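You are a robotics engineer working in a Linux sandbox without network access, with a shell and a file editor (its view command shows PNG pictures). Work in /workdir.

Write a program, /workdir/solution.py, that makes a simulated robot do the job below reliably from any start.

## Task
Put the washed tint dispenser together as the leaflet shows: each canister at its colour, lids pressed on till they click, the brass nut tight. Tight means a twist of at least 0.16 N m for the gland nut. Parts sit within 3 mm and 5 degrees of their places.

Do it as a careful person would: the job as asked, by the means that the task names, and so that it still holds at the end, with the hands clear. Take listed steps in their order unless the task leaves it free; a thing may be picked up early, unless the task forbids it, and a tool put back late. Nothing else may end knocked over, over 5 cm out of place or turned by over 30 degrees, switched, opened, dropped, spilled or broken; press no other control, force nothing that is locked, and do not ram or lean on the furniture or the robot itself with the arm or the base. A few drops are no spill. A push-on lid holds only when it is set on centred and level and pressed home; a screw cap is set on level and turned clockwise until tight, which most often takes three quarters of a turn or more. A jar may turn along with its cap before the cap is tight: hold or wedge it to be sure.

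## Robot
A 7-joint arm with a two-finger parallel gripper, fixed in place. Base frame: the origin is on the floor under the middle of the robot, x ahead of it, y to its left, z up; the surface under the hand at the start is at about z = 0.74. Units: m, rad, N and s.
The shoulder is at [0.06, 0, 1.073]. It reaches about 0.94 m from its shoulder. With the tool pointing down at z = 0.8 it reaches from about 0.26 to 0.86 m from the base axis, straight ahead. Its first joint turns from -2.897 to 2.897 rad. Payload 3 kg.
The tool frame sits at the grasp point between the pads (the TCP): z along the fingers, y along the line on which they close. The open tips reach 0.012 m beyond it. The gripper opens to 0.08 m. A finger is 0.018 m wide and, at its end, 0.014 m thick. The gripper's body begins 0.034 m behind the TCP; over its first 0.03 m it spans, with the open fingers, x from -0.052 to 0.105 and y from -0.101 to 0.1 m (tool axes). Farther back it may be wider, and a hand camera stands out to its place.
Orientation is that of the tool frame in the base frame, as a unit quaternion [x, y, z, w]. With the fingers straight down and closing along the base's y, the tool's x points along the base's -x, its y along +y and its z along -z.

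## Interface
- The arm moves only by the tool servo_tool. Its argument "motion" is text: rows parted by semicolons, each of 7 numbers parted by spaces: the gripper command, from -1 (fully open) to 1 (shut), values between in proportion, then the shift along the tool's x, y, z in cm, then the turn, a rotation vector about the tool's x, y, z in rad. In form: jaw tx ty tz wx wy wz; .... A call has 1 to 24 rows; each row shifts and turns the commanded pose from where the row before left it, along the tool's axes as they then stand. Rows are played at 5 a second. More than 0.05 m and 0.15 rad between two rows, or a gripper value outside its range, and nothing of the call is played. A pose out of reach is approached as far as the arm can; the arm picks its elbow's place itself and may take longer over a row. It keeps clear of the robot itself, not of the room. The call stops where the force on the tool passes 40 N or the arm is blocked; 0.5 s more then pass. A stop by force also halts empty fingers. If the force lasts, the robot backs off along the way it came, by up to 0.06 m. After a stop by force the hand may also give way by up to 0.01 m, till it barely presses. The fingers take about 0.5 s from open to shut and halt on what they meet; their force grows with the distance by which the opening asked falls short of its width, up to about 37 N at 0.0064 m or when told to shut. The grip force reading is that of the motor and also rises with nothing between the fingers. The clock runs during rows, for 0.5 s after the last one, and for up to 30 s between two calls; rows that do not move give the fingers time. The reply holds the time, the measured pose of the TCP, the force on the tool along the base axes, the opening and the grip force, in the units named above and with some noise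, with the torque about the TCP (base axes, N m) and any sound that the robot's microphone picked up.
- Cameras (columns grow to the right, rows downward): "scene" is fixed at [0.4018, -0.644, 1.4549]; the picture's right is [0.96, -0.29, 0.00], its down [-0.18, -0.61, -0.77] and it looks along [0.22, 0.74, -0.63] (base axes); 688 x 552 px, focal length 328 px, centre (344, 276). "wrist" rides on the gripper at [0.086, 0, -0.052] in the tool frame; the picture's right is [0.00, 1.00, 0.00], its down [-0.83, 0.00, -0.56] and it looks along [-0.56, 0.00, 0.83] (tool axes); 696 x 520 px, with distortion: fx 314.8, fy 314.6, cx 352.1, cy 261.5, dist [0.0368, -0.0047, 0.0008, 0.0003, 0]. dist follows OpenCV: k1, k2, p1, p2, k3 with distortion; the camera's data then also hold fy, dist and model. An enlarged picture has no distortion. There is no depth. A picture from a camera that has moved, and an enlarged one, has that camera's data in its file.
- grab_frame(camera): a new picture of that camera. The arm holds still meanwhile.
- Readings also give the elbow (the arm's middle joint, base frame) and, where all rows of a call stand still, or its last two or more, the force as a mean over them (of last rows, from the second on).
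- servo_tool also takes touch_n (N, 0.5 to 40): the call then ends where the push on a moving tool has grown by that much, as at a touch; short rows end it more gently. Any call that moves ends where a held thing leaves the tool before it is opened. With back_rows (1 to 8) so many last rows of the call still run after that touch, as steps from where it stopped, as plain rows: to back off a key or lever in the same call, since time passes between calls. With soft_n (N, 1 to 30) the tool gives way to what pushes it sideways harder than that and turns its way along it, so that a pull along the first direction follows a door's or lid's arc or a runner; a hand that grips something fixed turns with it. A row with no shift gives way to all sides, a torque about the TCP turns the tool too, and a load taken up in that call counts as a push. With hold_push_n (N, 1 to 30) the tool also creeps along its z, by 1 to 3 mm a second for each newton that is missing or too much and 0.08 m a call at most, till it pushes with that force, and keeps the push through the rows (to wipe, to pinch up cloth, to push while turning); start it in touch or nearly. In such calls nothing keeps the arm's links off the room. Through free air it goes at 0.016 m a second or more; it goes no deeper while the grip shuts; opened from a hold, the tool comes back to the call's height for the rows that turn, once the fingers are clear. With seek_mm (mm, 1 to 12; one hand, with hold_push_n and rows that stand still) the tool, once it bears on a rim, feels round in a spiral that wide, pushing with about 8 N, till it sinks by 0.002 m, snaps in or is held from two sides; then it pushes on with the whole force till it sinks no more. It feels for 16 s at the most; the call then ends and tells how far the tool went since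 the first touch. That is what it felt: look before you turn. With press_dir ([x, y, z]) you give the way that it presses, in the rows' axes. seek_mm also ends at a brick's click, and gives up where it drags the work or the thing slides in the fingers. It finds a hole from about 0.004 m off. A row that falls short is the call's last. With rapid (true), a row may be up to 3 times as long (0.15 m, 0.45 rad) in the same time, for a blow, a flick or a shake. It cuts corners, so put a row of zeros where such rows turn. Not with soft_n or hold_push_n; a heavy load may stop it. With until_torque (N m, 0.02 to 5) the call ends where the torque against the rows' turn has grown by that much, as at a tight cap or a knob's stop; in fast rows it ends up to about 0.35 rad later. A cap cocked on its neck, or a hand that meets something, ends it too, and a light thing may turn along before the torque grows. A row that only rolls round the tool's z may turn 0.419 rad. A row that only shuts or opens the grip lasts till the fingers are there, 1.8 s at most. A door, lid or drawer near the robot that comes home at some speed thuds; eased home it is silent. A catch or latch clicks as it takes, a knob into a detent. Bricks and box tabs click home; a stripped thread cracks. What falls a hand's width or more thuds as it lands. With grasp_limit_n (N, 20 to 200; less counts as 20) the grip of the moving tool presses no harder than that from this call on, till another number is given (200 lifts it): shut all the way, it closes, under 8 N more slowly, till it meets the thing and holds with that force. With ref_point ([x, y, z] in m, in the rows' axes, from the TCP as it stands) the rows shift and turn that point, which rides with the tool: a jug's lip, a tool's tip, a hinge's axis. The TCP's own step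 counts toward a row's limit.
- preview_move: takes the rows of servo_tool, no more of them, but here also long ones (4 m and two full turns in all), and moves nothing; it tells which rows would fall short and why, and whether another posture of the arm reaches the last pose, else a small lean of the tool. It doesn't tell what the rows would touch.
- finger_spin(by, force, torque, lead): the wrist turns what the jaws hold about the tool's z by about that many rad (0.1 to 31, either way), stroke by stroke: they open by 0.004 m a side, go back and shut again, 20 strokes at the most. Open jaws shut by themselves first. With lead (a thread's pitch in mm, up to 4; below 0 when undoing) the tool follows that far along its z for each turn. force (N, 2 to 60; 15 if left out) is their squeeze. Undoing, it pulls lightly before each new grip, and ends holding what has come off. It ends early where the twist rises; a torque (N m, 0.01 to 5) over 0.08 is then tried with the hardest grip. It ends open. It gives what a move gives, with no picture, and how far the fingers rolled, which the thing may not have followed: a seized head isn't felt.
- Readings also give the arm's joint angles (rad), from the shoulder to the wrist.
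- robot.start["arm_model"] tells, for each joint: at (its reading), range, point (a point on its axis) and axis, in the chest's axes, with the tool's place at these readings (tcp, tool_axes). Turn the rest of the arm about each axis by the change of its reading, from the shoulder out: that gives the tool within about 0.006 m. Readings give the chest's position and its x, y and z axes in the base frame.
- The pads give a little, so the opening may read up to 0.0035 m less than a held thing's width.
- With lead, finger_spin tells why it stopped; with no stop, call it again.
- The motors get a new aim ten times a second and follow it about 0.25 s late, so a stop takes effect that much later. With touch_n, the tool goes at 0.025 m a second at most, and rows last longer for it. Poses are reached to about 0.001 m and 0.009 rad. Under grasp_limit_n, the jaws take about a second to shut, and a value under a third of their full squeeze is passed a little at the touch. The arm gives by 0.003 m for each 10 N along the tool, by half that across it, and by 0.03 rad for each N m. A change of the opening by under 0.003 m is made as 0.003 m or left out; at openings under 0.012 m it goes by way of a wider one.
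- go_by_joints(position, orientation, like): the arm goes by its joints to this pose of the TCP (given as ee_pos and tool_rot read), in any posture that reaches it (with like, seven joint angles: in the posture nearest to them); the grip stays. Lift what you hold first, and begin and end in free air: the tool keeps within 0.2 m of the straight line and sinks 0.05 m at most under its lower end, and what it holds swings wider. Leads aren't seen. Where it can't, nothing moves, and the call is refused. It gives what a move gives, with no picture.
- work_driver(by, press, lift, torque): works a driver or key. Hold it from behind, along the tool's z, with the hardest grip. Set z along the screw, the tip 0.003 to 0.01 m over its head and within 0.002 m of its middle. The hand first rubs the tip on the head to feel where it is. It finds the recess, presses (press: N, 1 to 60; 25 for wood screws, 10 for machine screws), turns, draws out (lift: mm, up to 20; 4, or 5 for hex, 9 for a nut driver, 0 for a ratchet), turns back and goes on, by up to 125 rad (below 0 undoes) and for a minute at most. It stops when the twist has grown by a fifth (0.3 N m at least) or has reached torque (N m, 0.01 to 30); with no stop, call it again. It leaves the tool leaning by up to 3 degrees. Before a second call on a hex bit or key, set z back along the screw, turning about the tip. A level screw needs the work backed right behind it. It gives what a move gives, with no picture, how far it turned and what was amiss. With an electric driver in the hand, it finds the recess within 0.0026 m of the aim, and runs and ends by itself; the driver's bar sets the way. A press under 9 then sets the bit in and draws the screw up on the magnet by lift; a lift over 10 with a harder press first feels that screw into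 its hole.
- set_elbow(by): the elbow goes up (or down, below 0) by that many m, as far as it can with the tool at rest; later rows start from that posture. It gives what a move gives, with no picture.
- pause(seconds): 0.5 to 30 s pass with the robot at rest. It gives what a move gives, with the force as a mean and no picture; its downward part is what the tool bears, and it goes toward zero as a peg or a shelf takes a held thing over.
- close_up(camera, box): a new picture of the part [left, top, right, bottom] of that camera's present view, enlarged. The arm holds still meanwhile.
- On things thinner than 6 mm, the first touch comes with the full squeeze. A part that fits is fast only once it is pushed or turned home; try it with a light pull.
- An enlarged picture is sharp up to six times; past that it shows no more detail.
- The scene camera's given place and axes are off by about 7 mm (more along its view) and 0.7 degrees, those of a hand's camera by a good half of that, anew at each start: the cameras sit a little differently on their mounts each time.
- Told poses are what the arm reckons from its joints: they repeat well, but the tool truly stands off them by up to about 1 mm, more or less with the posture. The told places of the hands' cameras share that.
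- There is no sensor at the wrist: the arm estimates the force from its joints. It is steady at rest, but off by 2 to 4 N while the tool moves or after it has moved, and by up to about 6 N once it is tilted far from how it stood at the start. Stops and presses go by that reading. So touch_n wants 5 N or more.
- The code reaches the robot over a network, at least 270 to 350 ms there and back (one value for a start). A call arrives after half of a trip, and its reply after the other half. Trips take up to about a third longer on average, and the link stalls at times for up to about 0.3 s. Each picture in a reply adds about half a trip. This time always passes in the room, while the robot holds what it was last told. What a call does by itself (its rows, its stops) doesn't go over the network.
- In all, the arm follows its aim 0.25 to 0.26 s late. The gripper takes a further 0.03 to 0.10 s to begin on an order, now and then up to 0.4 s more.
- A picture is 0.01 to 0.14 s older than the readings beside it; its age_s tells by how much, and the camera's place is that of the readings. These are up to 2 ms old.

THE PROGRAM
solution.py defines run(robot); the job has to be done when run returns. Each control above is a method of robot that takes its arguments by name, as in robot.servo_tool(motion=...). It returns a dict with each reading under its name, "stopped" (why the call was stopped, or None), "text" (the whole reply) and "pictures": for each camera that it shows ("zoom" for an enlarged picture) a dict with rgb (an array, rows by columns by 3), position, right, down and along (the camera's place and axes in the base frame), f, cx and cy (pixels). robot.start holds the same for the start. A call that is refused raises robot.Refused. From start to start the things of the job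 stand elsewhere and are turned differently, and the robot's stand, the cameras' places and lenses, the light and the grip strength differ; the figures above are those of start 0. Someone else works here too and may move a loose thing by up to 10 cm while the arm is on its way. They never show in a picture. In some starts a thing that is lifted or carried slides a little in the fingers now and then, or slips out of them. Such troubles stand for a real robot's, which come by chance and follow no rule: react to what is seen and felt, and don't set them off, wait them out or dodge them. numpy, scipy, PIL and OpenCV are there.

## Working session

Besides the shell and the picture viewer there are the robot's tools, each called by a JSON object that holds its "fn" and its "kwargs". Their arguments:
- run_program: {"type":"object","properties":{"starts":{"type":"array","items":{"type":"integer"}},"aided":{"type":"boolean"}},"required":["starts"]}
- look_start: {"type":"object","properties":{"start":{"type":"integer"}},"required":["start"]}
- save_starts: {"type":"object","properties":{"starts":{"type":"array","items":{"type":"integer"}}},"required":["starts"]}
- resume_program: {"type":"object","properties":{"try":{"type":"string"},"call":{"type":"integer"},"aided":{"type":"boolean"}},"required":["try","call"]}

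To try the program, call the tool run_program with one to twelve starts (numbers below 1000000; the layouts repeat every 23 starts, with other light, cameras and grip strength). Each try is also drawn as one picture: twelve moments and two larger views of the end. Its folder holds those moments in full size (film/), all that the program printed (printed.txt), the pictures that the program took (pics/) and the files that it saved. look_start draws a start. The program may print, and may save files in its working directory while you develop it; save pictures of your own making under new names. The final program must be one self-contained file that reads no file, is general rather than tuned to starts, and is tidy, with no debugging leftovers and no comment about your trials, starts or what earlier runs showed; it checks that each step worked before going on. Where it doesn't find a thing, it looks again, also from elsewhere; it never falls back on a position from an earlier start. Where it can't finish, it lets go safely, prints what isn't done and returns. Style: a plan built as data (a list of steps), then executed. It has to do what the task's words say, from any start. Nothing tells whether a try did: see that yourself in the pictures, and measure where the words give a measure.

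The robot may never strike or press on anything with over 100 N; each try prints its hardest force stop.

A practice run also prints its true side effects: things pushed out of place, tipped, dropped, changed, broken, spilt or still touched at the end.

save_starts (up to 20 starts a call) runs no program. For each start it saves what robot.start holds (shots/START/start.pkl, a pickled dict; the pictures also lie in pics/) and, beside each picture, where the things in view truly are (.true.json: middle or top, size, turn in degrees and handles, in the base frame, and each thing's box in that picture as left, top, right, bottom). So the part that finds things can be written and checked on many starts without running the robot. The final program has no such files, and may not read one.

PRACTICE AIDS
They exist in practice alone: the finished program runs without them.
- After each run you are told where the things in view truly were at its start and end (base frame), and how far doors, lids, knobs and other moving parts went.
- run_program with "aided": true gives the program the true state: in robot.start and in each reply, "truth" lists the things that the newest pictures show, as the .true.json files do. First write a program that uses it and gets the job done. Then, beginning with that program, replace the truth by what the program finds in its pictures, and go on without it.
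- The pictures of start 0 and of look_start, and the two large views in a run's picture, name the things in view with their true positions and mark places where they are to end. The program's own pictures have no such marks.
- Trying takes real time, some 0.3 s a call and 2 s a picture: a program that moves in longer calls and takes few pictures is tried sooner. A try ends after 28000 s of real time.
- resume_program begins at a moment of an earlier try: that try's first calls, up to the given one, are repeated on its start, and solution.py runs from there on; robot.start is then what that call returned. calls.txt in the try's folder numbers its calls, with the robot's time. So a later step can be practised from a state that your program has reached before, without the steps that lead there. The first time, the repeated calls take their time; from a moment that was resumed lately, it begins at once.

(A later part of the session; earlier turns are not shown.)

```bash
cd /workdir && cat src/e_bench.py
```

```text
# ---------------------------------------------------------------- what is known of the table

SEATS = {**RING_ALONG, 'barrel': BARREL_ALONG}
DECK_ALONG, DECK_HALF_WIDTH = (-0.182, 0.108), 0.04
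SPOUT_END = 0.063
SIGN_PROOF, STRAY_PROOF = 0.3, 0.42    # shares of the outline that have to show of a sign, and of a part out of its pose
FLANK_TINT = 1.55                      # how much deeper a colour shows on a flank than on a narrow rim
CLOSE_VIEWS = ((-1.2, 0.0, 0.96), (0.0, 0.35, 0.97), (0.0, -0.35, 0.97), (1.2, 0.0, 0.96))    # turn, tilt, height
SURVEY = ([(along, 0.27, 0.0, -0.2) for along in np.linspace(-0.25, 0.3, 4)]                    # along, out, turn, tilt
          + [(along, 0.09, 0.0, -0.1) for along in np.linspace(0.36, -0.3, 7)]
          + [(along, -0.03, np.pi, -0.45) for along in np.linspace(-0.28, 0.38, 6)])


class Bench:
    """The dispenser, the parts and the other things on the table, as the hand's camera finds them."""

    def __init__(self, arm):
        self.arm, self.mount = arm, np.zeros(7)
        self.parts, self.fixed = [], []
        self.origin = self.angle = self.grey = self.corner = self.clutter = None

    def spot(self, along, out=0.0, z=DECK):
        """A place by its distance along the row of rings and out in front of it."""
        return at_height(self.origin + along * heading(self.angle) + out * heading(self.angle + np.pi / 2), z)

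    def along_and_out(self, point):
        return (point - self.origin) @ heading(self.angle), (point - self.origin) @ heading(self.angle + np.pi / 2)

    def look(self):
        readings = self.arm.read(self.arm.robot.pause(seconds=0.5))
        return View({**readings, **self.arm.robot.grab_frame(camera='wrist')}, self.mount)

    def look_from(self, point, turn, tilt):
        self.arm.travel(point, azimuth(point) + turn, tilt)
        return self.look()

    def look_at(self, point, turn, tilt, z):
        yaw = azimuth(point) + turn
        eye, sight = attitude(yaw, tilt) @ CAMERA_PLACE, attitude(yaw, tilt) @ CAMERA_SIGHT
        self.arm.travel(point - eye + sight * (z + eye[2] - point[2]) / sight[2], yaw, tilt)
        return self.look()

    def find_dispenser(self):
        for way in (None, 0.0, 0.7, -0.7, 1.3, -1.3):
            view = View(self.arm.robot.start, self.mount) if way is None else self.look_from(0.42 * heading(way) + 1.12 * UP, 0, 0)
            _, centre, _ = spot_dispenser(view, (0.55, 0.1), 0.6)
            view = self.look_at(centre, 0, -0.1, 1.06)
            score, self.origin, self.angle = spot_dispenser(view, centre, 0.2)
            if score > 2:
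                return view
        raise Trouble('the dispenser was not found')

    def survey(self):
        """Finds the dispenser, calibrates the camera on it, and maps the parts and whatever else stands about."""
        views = [self.find_dispenser()]
        views += [self.look_at(self.spot(-0.04), *pose) for pose in CLOSE_VIEWS]
        self.arm.travel(at_height(self.arm.aim, TRAVEL), self.arm.yaw, self.arm.tilt)
        views += [self.look_from(self.spot(along, out, 1.07), turn, tilt) for along, out, turn, tilt in SURVEY]
        self.digest(views)
        self.arm.height_error = self.mount[6]
        self.arm.read(self.arm.reply)
        self.arm.aim_here()

    def digest(self, views):
        for _ in range(2):
            numbers, share = calibrate(views, self.origin, self.angle)
            self.origin, self.angle, self.mount = at_height(numbers, DECK), numbers[2], numbers[3:]
            for view in views:
                view.remount(self.mount)
        if share < 0.4:
            raise Trouble('the dispenser does not look as it should')
        plain = [self.spot(along, out) for along in (-0.125, -0.115) for out in (-0.025, -0.01, 0.01, 0.025)]
        self.grey = np.median([view.tint(plain) for view in views[:5]], 0)
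        self.fixed = [(self.spot(along), 0.030, DECK + RING_HEIGHT) for along in RING_ALONG.values()]
        self.fixed += [(self.spot(BARREL_ALONG, out), 0.0045, DECK + 0.035) for out in np.linspace(0.015, SPOUT_END, 17)]
        self.fixed += [(self.spot(BARREL_ALONG), 0.0135, DECK + 0.07)]
        sighted = {(part.kind, *part.foot.round(2)): part for view in views for part in self.notice(view)}
        note('SURVEY', share, len(self.parts), len(sighted), *(f'{p.kind.name}{np.round(self.along_and_out(p.foot), 2)}' for p in self.parts if len(self.parts) != 11))
        columns = [*self.fixed, *(column for part in sighted.values() for column in part.columns())]
        self.corner = self.origin[:2] - MAP_CELL * MAP_CELLS / 2
        heights = relief(views, columns, self.corner, MAP_CELLS, MAP_CELL)
        heights[(heights < TABLE + 0.008) | (heights < cv2.dilate(self.height_map(self.fixed), np.ones((7, 7))) + 0.02)] = 0
        heights = cv2.dilate(heights, np.ones((3, 3)))
        _, patch, sizes, _ = cv2.connectedComponentsWithStats(np.uint8(heights > 0))
        self.clutter = cv2.dilate(heights * (sizes[patch, cv2.CC_STAT_AREA] > 30), np.ones((3, 3)))

    def height_map(self, columns):
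        """The deck and these columns as heights over the table's plan."""
        def cell(point):
            return tuple(np.int32(np.rint(16 * (point[:2] - self.corner) / MAP_CELL))[::-1])

        heights = np.zeros((MAP_CELLS, MAP_CELLS), np.float32)
        corners = [self.spot(along, side * DECK_HALF_WIDTH) for along, side in zip(np.repeat(DECK_ALONG, 2), (-1, 1, 1, -1))]
        cv2.fillPoly(heights, [np.array([cell(corner) for corner in corners])], DECK, shift=4)
        for middle, radius, top in sorted(columns, key=lambda column: column[2]):
            cv2.circle(heights, cell(middle), int(16 * radius / MAP_CELL), float(top), -1, shift=4)
        return heights

    def room(self, without, seat=None):
        """The room for a hand that handles a part; at a seat, what stands in that seat is left out."""
        columns = [*self.fixed, *(column for part in self.parts if part is not without for column in part.columns())]
        heights = self.height_map([column for column in columns if seat is None or apart(column[0], seat) > 0.008])
        return Room(np.maximum(heights, self.clutter), self.corner)

    def free_spots(self, room):
        """The places in front of the dispenser that have most room round them."""
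        spots = np.array([self.spot(along, out, TABLE) for along in np.arange(-0.15, 0.21, 0.05) for out in np.arange(0.15, 0.41, 0.05)])
        spots = spots[[0.36 < apart(spot, SHOULDER) < 0.68 for spot in spots]]
        free = room.free_round(spots)
        return [spots[index] for index in np.argsort(-free)[:5] if free[index] > 0.06]

    def on_deck(self, point):
        along, out = self.along_and_out(point)
        return DECK_ALONG[0] < along < DECK_ALONG[1] and abs(out) < DECK_HALF_WIDTH

    def way_out(self, part):
        """The level shift that takes a part out from under the spout."""
        along, out = self.along_and_out(part.foot)
        away = part.foot - self.spot(BARREL_ALONG, min(out, SPOUT_END) - 0.002, part.foot[2])
        lack = max(radius for radius, *_ in part.kind.shape.drums) + 0.011 - np.linalg.norm(away)
        return away / np.linalg.norm(away) * max(lack, 0) * (out > 0)

    def screens(self, spot):
        """The known things that may hide one that stands at a spot."""
        return [piece for part in self.parts if 0.02 < apart(part.middle, spot) < 0.15 for piece in part.pieces()]

    def locate(self, views, part):
        """A loose part as views show it near its place, and the share of its outline that was met."""
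        def moved(numbers):
            *shift, turn, lean = np.pad(numbers, (0, 5 - len(numbers)))
            return Part(part.kind, part.foot + shift, way=part.way + turn, lean=part.lean + lean)

        spread = (0.004, 0.004, 0.002, 0.05, 0.04) if part.lean else (0.003, 0.003)
        numbers, share = fit(views, lambda numbers, _: moved(numbers).pieces(), np.zeros(len(spread)), spread,
                             (0.004, 0.004, *REACHES) if part.stray else REACHES, self.screens(part.middle))
        return moved(numbers), share

    def sign_share(self, views, part):
        sign, others = part.kind.sign or part.kind.shape, [*part.pieces(), *self.screens(part.middle)]
        return fit(views, lambda foot, _: [(sign, foot, part.axes)], part.foot, (1e-5,) * 3, (0.0006,), others)[1]

    def seen_at(self, part, view):
        """Where a view shows a part on its seat, at whatever height, or None."""
        around = [(Shape(((radius, 0, top - DECK),)), middle, EYE) for middle, radius, top in self.fixed if apart(middle, part.foot) < 0.008]
        others = [*self.screens(part.foot), *around, (part.kind.guide, at_height(part.foot, DECK), EYE)]
        fits = [fit([view], lambda foot, _: [(part.kind.shape, foot, EYE)], part.foot + rise * UP, (0.002, 0.002, 0.003), others=others)
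                for rise in (0, -0.003, 0.003, -0.006, 0.006)]
        foot, share = max(fits, key=lambda entry: entry[1] - 10 * abs(entry[0][2] - part.foot[2]))
        note('sits', share, foot - part.foot)
        return foot if share > 0.5 and apart(foot, part.foot) < 0.003 else None

    def sightings(self, part):
        """Where a part shows on its seat from one side after another."""
        return (self.seen_at(part, self.look_at(part.foot, turn, tilt, z)) for turn, tilt, z in CLOSE_VIEWS)

    def standing(self, view, kinds):
        """The places where a view shows the marks of these kinds, as parts."""
        middle, maps = view.eye + 0.2 * view.axes[:, 2], {}
        for kind in kinds:
            z, radii, plain = kind.mark
            points = grid(middle, 0.24, TABLE + z)
            score = maps[kind.mark] = maps[kind.mark] if kind.mark in maps else roundness(view, points, radii)[0]
            for near in points[(score > 0.3) & (score == cv2.dilate(score, np.ones((15, 15))))]:
                tint = view.tint([near + plain * heading(angle) for angle in np.arange(0, 2 * np.pi, 0.25)]) - self.grey
                if apart(tint, kind.tint) < kind.tint[2] and not self.on_deck(near):
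                    yield Part.standing(kind, near)

    def lying(self, views, kind, spot, lean):
        """The different parts of this kind and lean that the edges near a spot trace best."""
        points, shifts, guesses = grid(spot, 0.15, Part.lying(kind, spot, 0, lean).middle[2]), np.arange(-34, 35, 2), []
        grains = [gaussian_filter(edge_grain(view, points)[0], 0.8) for view in views]
        for way in np.radians(np.arange(0, 360, 5)):
            piece = Part.lying(kind, spot, way, lean).pieces()[0]
            score = sum(likeness(view, *piece, points, grain, shifts) for view, grain in zip(views, grains)) / len(views)
            shift = CELL * np.array([*shifts[list(np.unravel_index(score.argmax(), score.shape))], 0])
            guesses.append((score.max(), Part.lying(kind, spot + shift, way, lean)))
        best = []
        for score, part in sorted(guesses, key=lambda guess: -guess[0]):
            if score > 0.24 and all(apart(part.middle, other.middle) > 0.02 or np.cos(part.way - other.way) < 0 for other in best):
                best.append(part)
        return best[:6]

    def stray(self, views, kind):
        """The likeliest part of this kind that has fallen over or stands without its stand, or None."""
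        def facing(spot):
            clear = (view for view in views if view.inside(view.project(spot)) and not behind_fingers(view, spot[None])[0])
            return sorted(clear, key=lambda view: apart(view.eye, spot))[:5]

        def rated(guesses):
            for guess in guesses:
                near = facing(guess.middle)
                if len(near) > 1 and room.free_round(guess.middle[None])[0] > 0:
                    part, share = self.locate(near, guess)
                    tint = (np.median([view.tint(part.back()) for view in near], 0) - self.grey) / FLANK_TINT
                    note('stray', part.middle, part.way, part.lean, share, self.sign_share(near, part), tint)
                    if share > STRAY_PROOF and apart(tint, part.kind.tint) < part.kind.tint[2]:
                        yield share + self.sign_share(near, part), part

        room = self.room(None)
        spots = [self.spot(along, out, TABLE) for along in np.arange(-0.35, 0.36, 0.1) for out in np.arange(-0.15, 0.46, 0.1)]
        found = list(rated(part for view in views if kind.stand for part in self.standing(view, [bare(kind)])))
        for lean in kind.fall.leans:
            if not any(score > 1.1 + 0.4 * (kind.shape is CANISTER) for score, _ in found):
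                found += rated(part for spot in spots if facing(spot) for part in self.lying(facing(spot), bare(kind), spot, lean))
        return max(found, key=lambda entry: entry[0], default=(0, None))[1]

    def notice(self, view):
        """Brings the list of loose parts up to date with a view. Returns the parts that it shows."""
        for part in self.parts:
            shown = outline(view, *part.pieces()[0], self.screens(part.middle))[0]
            part.doubt += not part.seat and len(shown) > 60 and apart(part.middle, view.eye) < 0.16
        marked = [self.locate([view], guess) for guess in self.standing(view, KINDS.values())]
        strays = [self.locate([view], part) for part in self.parts if part.stray]
        found = [(share, part) for part, share in marked if share > part.kind.proof and self.sign_share([view], part) > SIGN_PROOF]
        found += [(share, part) for part, share in strays if share > STRAY_PROOF]
        for _, part in sorted(found, key=lambda entry: entry[0]):
            self.parts = [other for other in self.parts if other.seat or apart(other.middle, part.middle) > 0.03] + [part]
        self.parts = [part for part in self.parts if part.doubt < 2]
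        return [part for _, part in found if part in self.parts]

    def search(self, kind):
        """Goes over the table again till a loose part of this kind shows, standing or else fallen."""
        views = []
        for along, out, turn, tilt in SURVEY:
            views.append(self.look_from(self.spot(along, out, 1.07), turn, tilt))
            if any(part.kind.name == kind.name for part in self.notice(views[-1])):
                return
        part = kind.fall and self.stray(views, kind)
        if not part:
            raise Trouble('it was not found')
        self.parts.append(part)
```

```bash
cd /workdir && cat src/f_job.py
```

```text
# ---------------------------------------------------------------- the work

TILTS = np.linspace(-0.8, 0.8, 17)
TURNS = np.radians(np.arange(-97.5, 190, 7.5))
CLEAR = 0.95            # height of the grasp point at which the hand is over all that stands on the deck
CARRY = 0.915           # height of a carried part's foot
MOST_TILT = 1.05
LEAST_GAP = 0.0015
SEATED = 0.002          # how far over its place a part may stop
LID_HOME = 0.066        # height of a clicked lid over the deck
NUT_GRASP = 0.0805      # height of the grasp point over the deck for turning the nut, with the palm just over the rod
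NUT_TIGHT = 0.060       # height of the tight nut over the deck
NUT_TORQUE = 0.25       # well over the twist asked for, since the arm only estimates it
MOST_TURN = 40.0
ATTEMPTS = 8
REMEDIES = ({'force': 10}, {'force': 10, 'seek_mm': 3}, {'force': 14, 'seek_mm': 3}, {'force': 20})
PLUNGER_REMEDIES = ({'force': 10, 'twist': 0.25}, {'force': 10, 'twist': -0.25}, {'force': 14, 'seek_mm': 3},
                    {'force': 20, 'twist': 0.25}, {'force': 25, 'twist': -0.25})


def carrying(height):
    """How high the grasp point travels with a part that it holds at this height."""
    return max(CLEAR, CARRY + height)


def pinches(part, goal):
    """Where the fingers may close on a part that is to go to a goal: cost, height and skew."""
    if goal.lean:
        return [(0.8 * abs(np.sin(2 * skew)) + 0.2 * abs(skew), height, skew + turn)
                for height, skew in part.kind.fall.carries for turn in (0, np.pi)]
    heights, turns = (part.kind.fall.grips, (0, np.pi)) if part.lean else (part.kind.grips, (0,))
    return [(0.1 * rank, height, turn) for rank, height in enumerate(heights) for turn in turns]


def best_yaw(room, skin, part, height, tilt, skew, way_out=np.zeros(3), shunned=()):
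    """The cost and yaw of the best way for the hand to stand at a part, to take it out sideways and to rise with it."""
    points = part.grasp_point(height, tilt, skew) + np.outer((0, 0.5, 1) if way_out.any() else 0, way_out)
    top = at_height(points[-1], carrying(height))

    def cost(yaw):
        if not in_reach(top, yaw, tilt):
            return np.inf
        gap = min(room.gap(skin, point, yaw, tilt) for point in points)
        if gap < LEAST_GAP or (part.lean and part.meets(points[0] + skin @ attitude(yaw, tilt).T)):
            return np.inf
        return (np.exp(-gap / 0.003) + 0.01 * abs(yaw - azimuth(top) - 0.5) + 0.4 * (not wrist_allows(points[0], yaw, tilt))
                + sum(0.5 * np.cos(yaw - other) ** 8 for other in shunned))

    yaws = [yaw_at(top, part.way + skew)] if part.lean else azimuth(top) + TURNS
    return min((cost(yaw), yaw) for yaw in yaws)


@dataclass(frozen=True)
class Grip:
    """A way to take a part and to put it at a goal."""
    cost: float
    goal: Part = None
    height: float = 0.0
    opening: float = 0.0
    tilt: float = 0.0
    skew: float = 0.0    # at a lying part, the hand's heading against the part's
    yaw: float = 0.0
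    goal_yaw: float = 0.0

    def fits(self, width):
        """Whether shut jaws of this width have the part between them."""
        return self.goal.kind.width - 0.003 < width < self.goal.kind.span(self.skew) + 0.003


class Job:
    """The actions that the steps of the plan are made of. Each raises Trouble where it does not come out right."""

    def __init__(self, robot):
        self.arm = Arm(robot)
        self.bench = Bench(self.arm)
        self.part = self.grip = self.hold = self.target = None
        self.shunned = []

    def choose_grip(self, part, goal, here, there):
        """The grip that leaves the hand most room, both where the part is and at its goal."""
        kind, best, way_out = part.kind, Grip(np.inf), self.bench.way_out(part)
        ways = [(cost + 0.25 * tilt ** 2 * (1 + (tilt > 0)) + 0.06 * (spare < 0.01), tilt, height, spare, skew)
                for tilt, (cost, height, skew), spare in product(TILTS, pinches(part, goal), (0.014, 0.008))]
        for cost, tilt, height, spare, skew in sorted(ways):
            goal_tilt = tilt + np.cos(skew) * (part.lean - goal.lean)
            if cost < best.cost and abs(goal_tilt) < MOST_TILT:
                opening, parting = (min(kind.span(skew) + extra, FULL_OPENING) for extra in (spare, 0.008))
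                pick, yaw = best_yaw(here, hand_points(opening), part, height, tilt, skew, way_out, self.shunned)
                if cost + pick < best.cost:
                    put, goal_yaw = best_yaw(there, hand_points(parting), goal, height, goal_tilt, skew)
                    put += 0.5 * max(abs(goal_tilt) - TILTS[-1], 0)
                    if cost + pick + put < best.cost:
                        best = Grip(cost + pick + put, goal, height, opening, tilt, skew, yaw, goal_yaw)
        return best

    def choose_move(self, part):
        """A grip that stands a part on a free spot, or else lays a fallen one there so that it can be stood up next."""
        def best(pairs):
            return min((self.choose_grip(*pair, room, room) for pair in pairs), key=lambda grip: grip.cost, default=Grip(np.inf))

        room, kind = self.bench.room(part), bare(part.kind)
        stands = [Part.standing(kind, spot) for spot in self.bench.free_spots(room)]
        grip = best((part, stand) for stand in stands)
        if part.lean and grip.cost > 0.8:
            beds = [(Part.lying(kind, stand.foot, azimuth(stand.foot) + turn, kind.fall.leans[0]), stand)
                    for stand in stands for turn in (0.5, 1.5)]
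            other = best((part, bed) for bed, stand in beds if best([(bed, stand)]).cost < 0.6)
            grip = other if other.cost + 0.4 < grip.cost else grip
        return grip

    def make_way(self, step, part):
        """Moves a part that cannot go straight to its seat, or else a neighbour that is in the way."""
        near = [other for other in self.bench.parts if not other.seat and apart(other.middle, part.middle) < 0.15]
        for other in sorted(near, key=lambda other: apart(other.middle, part.middle)):
            self.part, self.grip = other, self.choose_move(other)
            note('move', other.kind.name, other.middle, other.way, other.lean, self.grip.cost, self.grip.skew, self.grip.tilt, self.grip.height)
            if self.grip.cost < np.inf:
                for action in MOVE_ASIDE:
                    action(self, step)
                return
        raise Trouble('there is no room to take it')

    def loose(self, kind):
        return sorted((part for part in self.bench.parts if part.kind.name == kind.name and not part.seat),
                      key=lambda part: apart(part.foot, self.arm.place))

    def sight(self, kind):
        """Looks down on a loose part of a kind, and returns it."""
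        bench = self.bench
        for _ in range(4):
            if not self.loose(kind):
                bench.search(kind)
            expected = self.loose(kind)[0]
            shown = bench.notice(bench.look_at(at_height(expected.middle, TABLE), 0, -0.3, TRAVEL))
            for part in self.loose(kind):
                if part in shown and apart(part.middle, expected.middle) < 0.03:
                    return part
            bench.parts = [part for part in bench.parts if part is not expected]
        raise Trouble('it was not found')

    def find(self, step):
        """Picks a part of the step's kind and a grip that takes it to its seat, making way for that where needed."""
        bench, kind = self.bench, KINDS[step.part]
        goal = Part(kind, bench.spot(SEATS[step.seat]) + kind.rest * UP, step.seat)
        for _ in range(5):
            part = self.sight(kind)
            if not part.lean:
                self.part, self.grip = part, self.choose_grip(part, goal, bench.room(part), bench.room(part, goal.foot))
                if self.grip.cost < np.inf:
                    return
            self.make_way(step, part)
        raise Trouble('there is no room to take it')

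    def follow(self, part):
        seen, share = self.bench.locate([self.bench.look()], part)
        note('locate', share, seen.foot - part.foot, seen.way - part.way, seen.lean)
        if share < 0.3:
            raise Trouble('it is no longer where it was')
        part.foot, part.way, part.lean = seen.foot, seen.way, seen.lean

    def take(self, step):
        """Comes down on the part, looking on the way that it is still there, and shuts the fingers on it."""
        arm, part, grip, kind = self.arm, self.part, self.grip, self.part.kind
        point = part.grasp_point(grip.height, grip.tilt, grip.skew)
        arm.opening = grip.opening
        arm.travel(at_height(point, TRAVEL), grip.yaw, grip.tilt)
        arm.move(at_height(point, CLEAR), grip.yaw, grip.tilt)
        for floor, pace in ((max(top for *_, top in part.columns()) + 0.025, 0.005), (TABLE, 0.003)):
            self.follow(part)
            point = part.grasp_point(grip.height, grip.tilt, grip.skew)
            arm.shift(at_height(point - arm.place, -0.004))
            if not arm.sink(arm.place[2] - max(point[2], floor), pace):
                self.shunned.append(grip.yaw)
                raise Trouble('the hand touched something near it')
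        if not grip.fits(arm.grip(0)):
            raise Trouble('the fingers did not close on it')
        tilt = np.arcsin(-arm.axes[2, 0]) + np.cos(grip.skew) * part.lean
        self.hold = Hold(kind, (part.foot - arm.place) @ arm.axes @ attitude(0, tilt).T, tilt)
        note('gripped', arm.width, self.hold)

    def lift(self, step):
        arm, bench, part = self.arm, self.bench, self.part
        bench.parts.remove(part)
        if part.kind.stand:
            bench.fixed.append((part.foot, 0.024, TABLE + 0.03))
        way_out, free = bench.way_out(part), 0.034 if part.kind.stand else 0.008
        if way_out.any():
            arm.rise(arm.aim[2] + free)
            arm.move(arm.aim + way_out, step=0.005)
        arm.rise(carrying(self.grip.height))
        if not self.grip.goal.lean:
            self.watch_hold()
        along, out = bench.along_and_out(part.foot)
        if out < -0.02:
            arm.travel(bench.spot(along, 0, arm.aim[2]), arm.yaw, arm.tilt, 0.02)

    def set_down(self, step):
        """Sets the held part on the table at the grip's goal, and lets go."""
        arm, grip, goal = self.arm, self.grip, self.grip.goal
        tilt = self.hold.tilt - np.cos(grip.skew) * goal.lean
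        point = goal.foot - self.hold.pose(np.zeros(3), attitude(grip.goal_yaw, tilt))[1]
        arm.travel(at_height(point, carrying(grip.height)), grip.goal_yaw, tilt, 0.02)
        arm.move(at_height(point, CLEAR), grip.goal_yaw, tilt, 0.02)
        arm.shift(at_height(point - arm.place, -0.004))
        arm.sink(arm.place[2] - point[2] + 0.002, 0.004)
        note('set down', goal.middle, goal.way, goal.lean, self.held_foot() - goal.foot, arm.reply['force'], arm.reply['joint angles'])
        if arm.place[2] - point[2] > 0.015:
            self.bench.fixed.append((goal.middle, 0.03, self.held_foot()[2]))
            raise Trouble('something is in the way of setting it down')
        arm.grip(arm.width + 0.008)
        self.hold = None
        self.bench.parts.append(goal)
        self.withdraw()

    def put_aside(self, step):
        """Sets the held part down on a free spot instead of at the grip's goal."""
        grip, room, lean = self.grip, self.bench.room(None), self.grip.goal.lean
        skin, tilt = hand_points(grip.opening), self.hold.tilt - np.cos(grip.skew) * lean
        goals = [Part.lying(bare(self.hold.kind), spot, azimuth(spot) + 0.5 - grip.skew, lean) for spot in self.bench.free_spots(room)]
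        cost, yaw, goal = min(((*best_yaw(room, skin, goal, grip.height, tilt, grip.skew), goal) for goal in goals),
                              key=lambda way: way[0], default=(np.inf, 0, None))
        if cost == np.inf:
            raise Trouble('there is no room to set it down')
        self.grip = replace(grip, goal=goal, goal_yaw=yaw)
        self.arm.rise(carrying(grip.height))
        self.set_down(step)

    def watch_hold(self):
        """A view with the held part's place in it, which follows any slide in the fingers."""
        view = self.bench.look()
        if not self.grip.fits(view.width):
            raise Trouble('it slipped out of the fingers')
        self.hold = self.hold.refitted(view)
        view.held = [self.hold.pose(view.tool, view.tool_axes)]
        return view

    def held_foot(self):
        return self.hold.pose(self.arm.place, self.arm.axes)[1]

    def height_over(self, level):
        """How far the held part's foot is over a level of its seat."""
        return self.held_foot()[2] - self.target[2] - level

    def line_up(self, step):
        """Looks at the held part and its seat together, and brings the one just over the other."""
        arm, kind, yaw, views = self.arm, self.hold.kind, self.grip.goal_yaw, []
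        self.target = self.bench.spot(SEATS[step.seat])
        arm.travel(at_height(self.target, carrying(self.grip.height)), yaw, self.hold.tilt, 0.02)
        for rise in (0.035, 0.009):
            foot = self.target + (kind.mouth + rise) * UP
            arm.move(foot - Rotation.from_rotvec(yaw * UP).apply(self.hold.offset), yaw, self.hold.tilt, 0.02)
            views.append(self.watch_hold())
            before = self.target
            self.target, share = fit(views, lambda foot, _: [(kind.guide, foot, EYE)], at_height(self.target, DECK),
                                     (0.002, 0.002, 0.0005), others=self.bench.screens(self.target))
            note('target', share, self.target - before)
        self.home_in(kind.mouth)

    def home_in(self, level):
        """Steps down to just over a level, each step taking out a part of the miss: the joints stick if they are only nudged."""
        for count in range(10):
            miss, spare = self.target - self.held_foot(), self.height_over(level) - 0.002
            if (np.hypot(*miss[:2]) < 0.0003 and spare < 0.001) or self.arm.place[2] - self.arm.aim[2] > 0.003:
                break
            self.arm.shift(at_height(miss * (0.6 if count else 1), -np.clip(spare, 0, 0.002)))
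        note('miss', count, self.target - self.held_foot())

    def lower(self, step):
        """Lets the part down into its seat. Where it sticks it is pushed, and where it bears on a rim it feels for the hole."""
        arm, kind = self.arm, self.hold.kind
        if kind.rim < kind.mouth and arm.sink(self.height_over(kind.rim) - 0.008, 0.002):
            self.home_in(kind.rim)
        for remedy in PLUNGER_REMEDIES if kind.shape is PLUNGER else REMEDIES:
            done = arm.sink(self.height_over(kind.rest) + 0.0015, 0.002)
            note('lower', done, self.height_over(kind.rest), self.target - self.held_foot(), arm.reply['force'])
            if self.height_over(kind.rest) > SEATED:
                arm.push(**remedy)
                note('REMEDY', remedy, self.height_over(kind.rest), self.target - self.held_foot(), arm.reply['stopped'])
            if self.height_over(kind.rest) < SEATED or 'snap' in arm.heard:
                return
        if self.height_over(kind.rest) > (0.0045 if kind.shape is NUT else 0.003):
            raise Trouble('it would not go in')

    def release(self, step):
        kind = self.hold.kind
        self.arm.grip(kind.width + 0.008)
        self.part, self.hold = Part(kind, self.target + kind.rest * UP, step.seat), None
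        self.bench.parts.append(self.part)

    def press(self, step):
        """Presses the lid home with a fingertip on either side of the shaft."""
        arm, top = self.arm, self.part.foot + self.part.kind.height * UP
        corner = attitude(arm.yaw, arm.tilt) @ [0.009 * np.sign(round(arm.tilt, 1)), 0, 0.012]
        arm.rise(top[2] + 0.02)
        arm.opening = 0.026
        arm.shift(top - corner + 0.004 * UP - arm.place, 0.004)
        arm.sink(0.006, 0.002)
        for force in (18, 26, 34):
            if 'snap' not in arm.heard:
                arm.push(force)
                note('press', force, arm.heard, arm.place + corner - top, arm.reply['force'], arm.reply['stopped'])
        if 'snap' not in arm.heard:
            raise Trouble('it did not click')
        self.part.foot = self.target + LID_HOME * UP

    def choose_swing(self, point):
        """The tilt at which the hand can turn farthest round the nut, and the yaws from and to which it does."""
        room, skin, swings = self.bench.room(self.part, point), hand_points(self.part.kind.width + 0.008), []
        for tilt in TILTS:
            low = None
            for yaw in azimuth(point) + np.arange(*YAW_RANGE, 0.05):
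                free = room.gap(skin, point, yaw, tilt) > 0.005 and in_reach(at_height(point, 0.93), yaw, tilt)
                low = (yaw if low is None else low) if free else None
                if free and yaw - low > 0.3:
                    swings.append((yaw - low - 4 * abs(tilt), tilt, (yaw + low) / 2, min((yaw - low) / 2, 0.95)))
        if not swings:
            raise Trouble('there is no room to turn it')
        _, tilt, middle, half = max(swings)
        return tilt, middle + half, middle - half

    def screw(self, step):
        """Turns the nut down stroke by stroke, till the twist has stopped several strokes in a row."""
        arm, point, width = self.arm, self.target + NUT_GRASP * UP, self.part.kind.width
        tilt, start, end = self.choose_swing(point)
        note('swing', tilt, start - azimuth(point), end - azimuth(point))
        arm.rise(0.93)
        arm.opening = width + 0.008
        arm.travel(at_height(point, 0.93), start, tilt)
        arm.move(at_height(point, 0.93), start, tilt)
        arm.shift(at_height(point - arm.place, -0.004))
        if not arm.sink(arm.place[2] - point[2], 0.003):
            raise Trouble('the hand touched something near it')
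        turned, stops = 0.0, 0
        while stops < 4:
            if turned > MOST_TURN:
                raise Trouble('it does not get tight')
            arm.move(point, start, tilt)
            arm.shift(point - arm.place)
            if abs(arm.grip(0) - width) > 0.003:
                raise Trouble('the fingers did not close on it')
            arm.play(arm.rows_to(arm.aim, end, tilt, 1, 0.1), until_torque=NUT_TORQUE)
            stops = stops + 1 if 'torque' in str(arm.reply['stopped']) else 0
            turned += max(start - arm.yaw, 0.1)
            note('stroke', turned, stops, arm.width, arm.reply['gripper_force'], arm.place - point, arm.reply['force'], arm.reply['ft_torque'])
            arm.grip(width + 0.008)
        self.part.foot = self.target + NUT_TIGHT * UP

    def check(self, step):
        """Rises from the part, and sees that it sits at its place."""
        arm, bench, part = self.arm, self.bench, self.part
        arm.rise(max(0.93, part.foot[2] + part.kind.height + 0.03))
        arm.grip(FULL_OPENING)
        first = bench.seen_at(part, bench.look())
        self.withdraw()
        if not any(foot is not None and abs(foot[2] - part.foot[2]) < 0.003 for foot in chain([first], bench.sightings(part))):
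            raise Trouble('it does not sit at its place')

    def withdraw(self):
        self.arm.rise(CLEAR)
        self.arm.move(drawn_in(at_height(self.arm.aim, TRAVEL), self.arm.yaw, self.arm.tilt), step=0.045)

    def recover(self, step, attempt):
        """Gets clear after a trouble, and sees where the part is. Returns the action to go on from."""
        arm, bench, kind = self.arm, self.bench, KINDS[step.part]
        if self.hold and self.grip.fits(arm.grip(0)):
            if self.grip.goal.seat and attempt % 2:
                arm.rise(carrying(self.grip.height))
                return step.actions.index(Job.line_up)
            self.put_aside(step)
            return 0
        if arm.opening == 0 and arm.width > 0.003:
            arm.grip(arm.width + 0.008)
        self.hold = None
        self.withdraw()
        arm.grip(FULL_OPENING)
        bench.notice(bench.look_at(at_height(arm.place, TABLE), 0, -0.3, TRAVEL))
        bench.parts = [part for part in bench.parts if (part.kind.name, part.seat) != (kind.name, step.seat)]
        if self.target is not None:
            self.part = Part(kind, self.target + kind.rest * UP, step.seat)
            if any(foot is not None for foot in bench.sightings(self.part)):
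                bench.parts.append(self.part)
                return step.actions.index(Job.release) + 1
        return 0

    def do(self, step, first=0):
        self.target, self.shunned, self.arm.heard = None, [], ''
        for attempt in range(ATTEMPTS):
            try:
                for action in step.actions[self.recover(step, attempt) if attempt else first:]:
                    action(self, step)
                return
            except Trouble as trouble:
                print(f'{step}: {trouble}')
                note('TROUBLE', trouble, self.arm.place)
        raise Trouble('it failed again and again')

    def let_go(self, step):
        """Sets down what the hand still holds, and gets clear."""
        if self.hold and self.arm.width > 0.003:
            self.put_aside(step)
        self.arm.grip(self.arm.width + 0.008)
        self.withdraw()


@dataclass(frozen=True)
class Step:
    part: str
    seat: str
    actions: tuple

    def __str__(self):
        return f'{self.part} ({self.seat} seat)'


MOVE_ASIDE = (Job.take, Job.lift, Job.set_down)
PUT_IN = (Job.find, Job.take, Job.lift, Job.line_up, Job.lower, Job.release)
PLAN = [
    *(Step(f'{colour} canister', colour, (*PUT_IN, Job.check)) for colour in RING_ALONG),
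    *(Step('paddle', colour, (*PUT_IN, Job.check)) for colour in RING_ALONG),
    *(Step('lid', colour, (*PUT_IN, Job.press, Job.check)) for colour in RING_ALONG),
    Step('plunger', 'barrel', (*PUT_IN, Job.check)),
    Step('nut', 'barrel', (*PUT_IN, Job.screw, Job.check)),
]


def run(robot):
    job, left = Job(robot), list(PLAN)
    try:
        job.bench.survey()
        while left:
            job.do(left[0])
            left.pop(0)
    except Trouble as trouble:
        print(f'Stopped: {trouble}. Not done: {", ".join(map(str, left))}.')
        try:
            job.let_go(left[0])
        except Trouble as further:
            print(f'The hand is not clear: {further}.')
```

```bash
cd /workdir && cat dev/hooks.py; ls dev runs/043_start36 | head -120; cat dev/sum.sh dev/show.py dev/pic.py dev/ed.py dev/go.sh
```

```text
import pickle, traceback
LOG = open('log.txt', 'w'); REPLIES = []; STATE = []
def fmt(v):
    if isinstance(v, Hold): return '<%.1f %.1f %.1f t%.3f>' % (*(1000 * v.offset), v.tilt)
    if isinstance(v, np.ndarray): return '[' + ' '.join('%.1f' % (1000 * x) for x in v) + ']'
    if isinstance(v, (float, np.floating)): return '%.3f' % v if abs(v) > 0.1 else '%.4f' % v
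    return str(v)[:110]
def note(*a): LOG.write('%d ' % len(REPLIES) + ' '.join(fmt(v) for v in a) + '\n'); LOG.flush()
class Spy:
    def __init__(s, robot): s.r = robot; s.start = robot.start; s.Refused = robot.Refused
    def __getattr__(s, name):
        def call(**kw):
            rep = getattr(s.r, name)(**kw)
            REPLIES.append((name, kw, {k: v for k, v in rep.items() if k not in ('pictures', 'text')}))
            if rep.get('heard'): note('HEARD', rep['heard'])
            return rep
        return call
def wrap(action):
    def inner(job, step):
        STATE.append((len(REPLIES), action.__name__, step.part, step.seat, pickle.dumps(dict(
            parts=[(p.kind.name, p.foot, p.seat) for p in job.bench.parts], poses=[(p.way, p.lean, p.kind is BARE_PLUNGER) for p in job.bench.parts], target=job.target, grip=job.grip and {**job.grip.__dict__, 'goal': job.grip.goal and (job.grip.goal.foot, job.grip.goal.seat)},
            hold=job.hold and (job.hold.offset, job.hold.tilt), part=job.part and job.part.foot))))
        if action.__name__ == 'find': note('=====', step.part, step.seat)
        JOB[:] = [job]
        out = action(job, step)
        if action.__name__ == 'find':
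            g = job.grip; note('grip', job.part.foot, 'cost %.2f h%.3f o%.3f t%.1f' % (g.cost, g.height, g.opening, g.tilt), 'turn %.1f %.1f' % (g.yaw - azimuth(job.part.foot), g.goal_yaw - azimuth(job.bench.spot(SEATS[step.seat]))))
        return out
    inner.__name__ = action.__name__
    return inner
JOB = []; WRAPPED = {}
for st in PLAN:
    for a in st.actions: WRAPPED.setdefault(a, wrap(a))
PLAN = [replace(st, actions=tuple(WRAPPED[a] for a in st.actions)) for st in PLAN]
MOVE_ASIDE = tuple(WRAPPED.get(a, a) for a in MOVE_ASIDE)
for a, w in WRAPPED.items(): setattr(Job, a.__name__, w)
_run = run
def run(robot):
    try: _run(Spy(robot))
    except Exception: print(traceback.format_exc()[-900:])
    finally:
        b = JOB[0].bench if JOB else None
        pickle.dump(dict(model=robot.start.get('arm_model'), replies=REPLIES, state=STATE, bench=b and dict(origin=b.origin, angle=b.angle, mount=b.mount, grey=b.grey, corner=b.corner, fixed=b.fixed, clutter=b.clutter.astype(np.float16))), open('log.pkl', 'wb'))
dev:
b1.py
ba.py
cal.pkl
cloud10.pkl
cloud13.pkl
cloud16.pkl
cloud2.pkl
cloud3.pkl
cloud6.pkl
d1.py
d2.py
e1.py
e2.py
e3.py
e4.py
e5.py
e6.py
e7.py
e8.py
ed.py
go.sh
hooks.py
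lib0.py
m1.py
m2.py
m3.py
mont.py
off.py
pic.py
r1.py
r2.py
r3.py
r4.py
resume.py
rows.pkl
s1.py
s2.py
s3.py
s4.py
s5.py
s6.py
s7.py
show.py
src_032
src_036
src_042
sum.sh
t1.py
t10.py
t11.py
t12.py
t13.py
t14.py
t15.py
t16.py
t17.py
t18.py
t19.py
t2.py
t20.py
t21.py
t22.py
t23.py
t24.py
t25.py
t26.py
t27.py
t28.py
t29.py
t3.py
t30.py
t31.py
t3b.py
t4.py
t5.py
t6.py
t7.py
t8.py
t9.py
vis0.py

runs/043_start36:
calls.txt
film
film.png
log.pkl
log.txt
pics
printed.txt
solution.py
#!/bin/sh
cd /workdir; for d in runs/$1_*; do echo "== $d"; grep -E "SURVEY|TROUBLE|REMEDY|move|set down|GAVE|thud" $d/log.txt | cut -c1-150 | head -${2:-12}; done
import pickle,sys,glob
d=pickle.load(open(glob.glob('/workdir/runs/'+sys.argv[1])[0]+'/log.pkl','rb'))
for i in range(int(sys.argv[2]),min(int(sys.argv[3]),len(d['replies']))):
    n,kw,r=d['replies'][i]
    if n=='grab_frame': print(i+1,'pic'); continue
    m=kw.get('motion','').split(';'); k={a:b for a,b in kw.items() if a not in('motion','position','orientation','like')}
    print(i+1,n[:5],len(m),' '.join('%.2f'%float(v) for v in m[0].split()),k,r['ee_pos'],'F',r['force'],'w',r['gripper_width'],r['joint angles'] if len(sys.argv)>4 else '',(r['stopped'] or '')[:90])
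import sys,glob,pickle,os,cv2,numpy as np
run=glob.glob('/workdir/runs/'+sys.argv[1])[0]; R=pickle.load(open(run+'/log.pkl','rb'))['replies']
fr=[i+1 for i,r in enumerate(R) if r[0]=='grab_frame']
fs=sorted((f for f in glob.glob(run+'/pics/*_wrist.png') if '/000_' not in f),key=lambda f:int(os.path.basename(f).split('_')[0]))
F=dict(zip(fr,fs[-len(fr):])); box=[int(v) for v in sys.argv[2].split(',')]; ims=[]
for c in map(int,sys.argv[3:]):
    k=max(i for i in fr if i<=c); im=cv2.imread(F[k])[box[1]:box[3],box[0]:box[2]]; im=cv2.resize(im,None,fx=box[4]/10,fy=box[4]/10,interpolation=cv2.INTER_CUBIC)
    cv2.putText(im,str(k),(5,18),0,0.6,(0,255,0),2); ims.append(im)
n=max(1,1500//ims[0].shape[1]); n=min(n,len(ims)); ims+=[ims[0]*0]*(-len(ims)%n)
cv2.imwrite('/tmp/a.png',np.vstack([np.hstack(ims[i:i+n]) for i in range(0,len(ims),n)]))
def edit(p,*pairs):
    s=open(p).read()
    for a,b in pairs:
        assert s.count(a)==1,(p,a,s.count(a)); s=s.replace(a,b)
    open(p,'w').write(s)
def between(p,a,b,new):
    s=open(p).read(); i=s.index(a); j=s.index(b,i) if b else len(s); open(p,'w').write(s[:i]+new+s[j:])
#!/bin/sh
cd /workdir; n=$1; shift
cat src/*.py dev/off.py > /tmp/x$n.py; sed '/^if __name__/,$d' dev/t5.py >> /tmp/x$n.py; cat dev/t$n.py >> /tmp/x$n.py; python /tmp/x$n.py "$@"
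```

```bash
cd /workdir && cut -c1-200 runs/043_start36/printed.txt | grep -n -i -E "trouble|lid|Stopped|move|set down|SURVEY" | head -60; ls runs/043_start36/pics | wc -l
```

```text
5:lid (yellow seat): it slipped out of the fingers
6:lid (blue seat): it was not found
7:lid (blue seat): it was not found
8:lid (blue seat): it was not found
9:lid (blue seat): it was not found
10:lid (blue seat): it was not found
11:lid (blue seat): it was not found
12:lid (blue seat): it was not found
13:lid (blue seat): it was not found
14:Stopped: it failed again and again. Not done: lid (blue seat), plunger (barrel seat), nut (barrel seat).
798
```

```bash
cd /workdir && grep -n -E "=====|TROUBLE|HEARD|grip |gripped|watch" runs/043_start36/log.txt | cut -c1-170 | sed -n '/lid red/,$p' | head -40; cat runs/043_start36/printed.txt | head -5
```

```text
204:638 ===== lid red
205:641 grip [641.7 130.8 740.5] cost 0.01 h0.016 o0.071 t0.0 turn 0.9 0.5
208:653 gripped 0.0559 <0.5 -0.0 -15.6 t-0.001>
209:656 watch 0.0559 <0.8 -0.2 -16.1 t-0.003> 0.937 [0.94, 0.36, 0.39, 0.25, 0.4, 0.37]
210:660 watch 0.0559 <0.8 0.5 -16.4 t-0.004> 0.979 [0.98, 0.95, 0.32, 0.23, 0.39, 0.35]
212:663 watch 0.0559 <0.8 0.2 -16.2 t-0.005> 0.987 [0.99, 0.3, 0.32, 0.24, 0.41, 0.35]
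217:687 HEARD snap
220:694 ===== lid yellow
221:697 grip [738.8 162.4 740.5] cost 0.01 h0.016 o0.071 t0.0 turn 0.5 0.5
224:709 gripped 0.0559 <-0.2 -0.0 -16.1 t-0.001>
225:712 watch 0.0559 <0.3 -0.1 -16.8 t-0.002> 0.967 [0.97, 0.73, 0.32, 0.23, 0.39, 0.37]
226:713 HEARD thud
227:713 TROUBLE it slipped out of the fingers [705.8 124.3 951.9]
232:733 ===== lid yellow
233:736 grip [719.5 251.3 740.5] cost 0.01 h0.016 o0.071 t0.0 turn 0.5 0.5
236:748 gripped 0.0562 <0.4 0.0 -16.1 t0.001>
237:751 watch 0.0562 <0.9 0.3 -17.0 t0.001> 0.986 [0.99, 0.99, 0.3, 0.23, 0.39, 0.4]
238:755 watch 0.0562 <0.7 0.4 -16.6 t0.001> 0.968 [0.97, 0.33, 0.24, 0.24, 0.37, 0.34]
240:758 watch 0.0562 <0.8 0.2 -17.0 t0.001> 0.979 [0.98, 0.96, 0.32, 0.24, 0.42, 0.4]
245:781 HEARD snap
248:788 ===== lid blue
249:872 TROUBLE it was not found [693.5 129.2 1030.1]
250:878 ===== lid blue
251:941 TROUBLE it was not found [692.8 132.9 1029.5]
252:947 ===== lid blue
253:1022 TROUBLE it was not found [693.7 132.3 1029.8]
254:1028 ===== lid blue
255:1133 TROUBLE it was not found [696.8 129.2 1029.6]
256:1139 ===== lid blue
257:1247 TROUBLE it was not found [693.0 132.7 1030.2]
258:1253 ===== lid blue
259:1358 TROUBLE it was not found [694.2 133.1 1030.1]
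260:1364 ===== lid blue
261:1463 TROUBLE it was not found [693.6 128.9 1030.6]
262:1469 ===== lid blue
263:1538 TROUBLE it was not found [693.9 133.6 1030.2]
red canister (red seat): it slipped out of the fingers
red canister (red seat): it slipped out of the fingers
red canister (red seat): something is in the way of setting it down
red canister (red seat): something is in the way of setting it down
lid (yellow seat): it slipped out of the fingers
```

View /workdir/runs/043_start36/film.png

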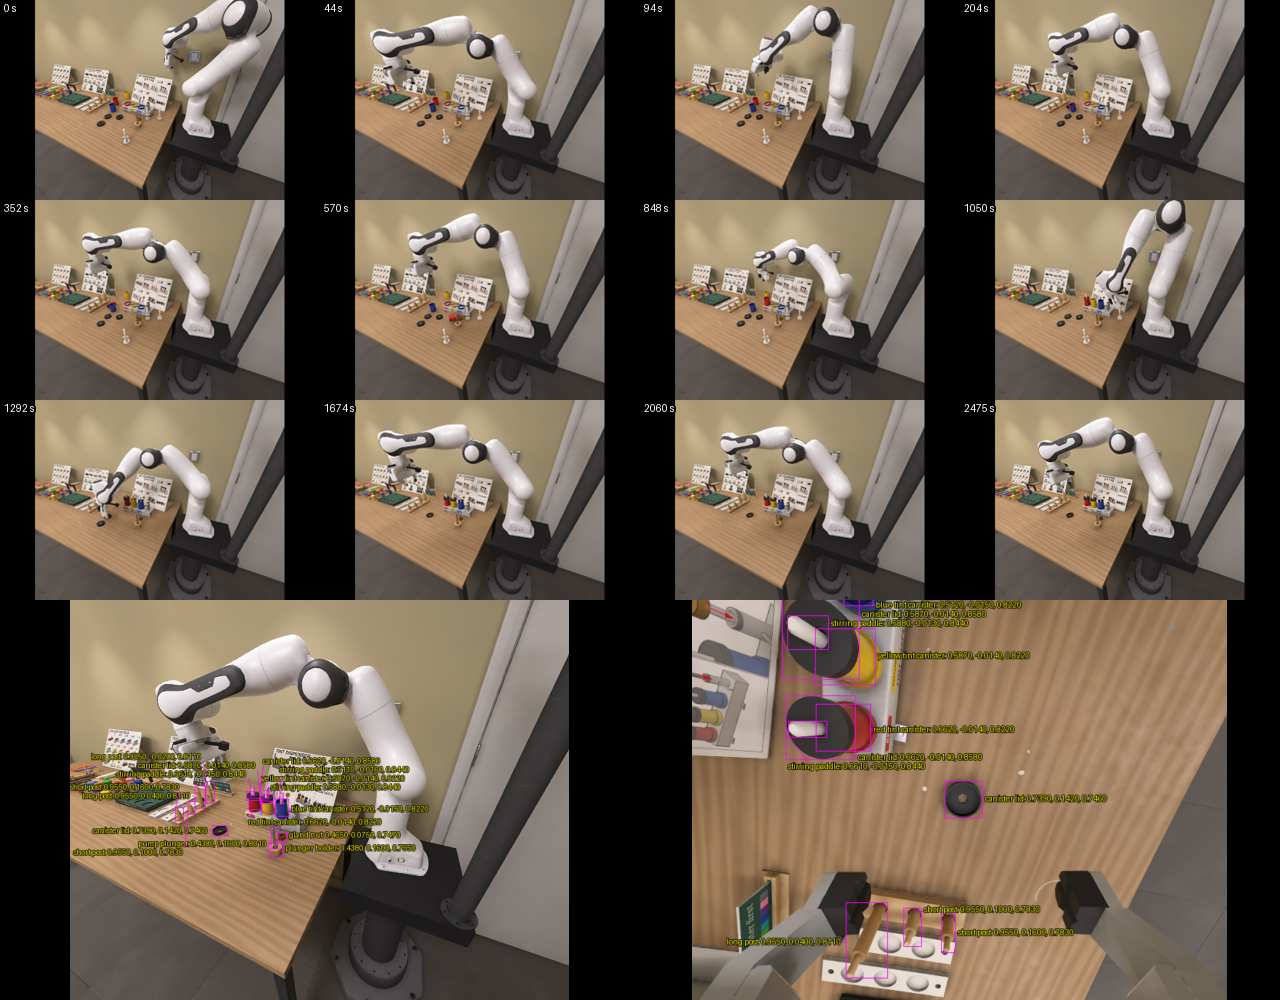

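```bash
cd /workdir && python dev/pic.py '043_start36' 200,110,440,290,30 697 718 872 1538
```

```text
(no output)
```

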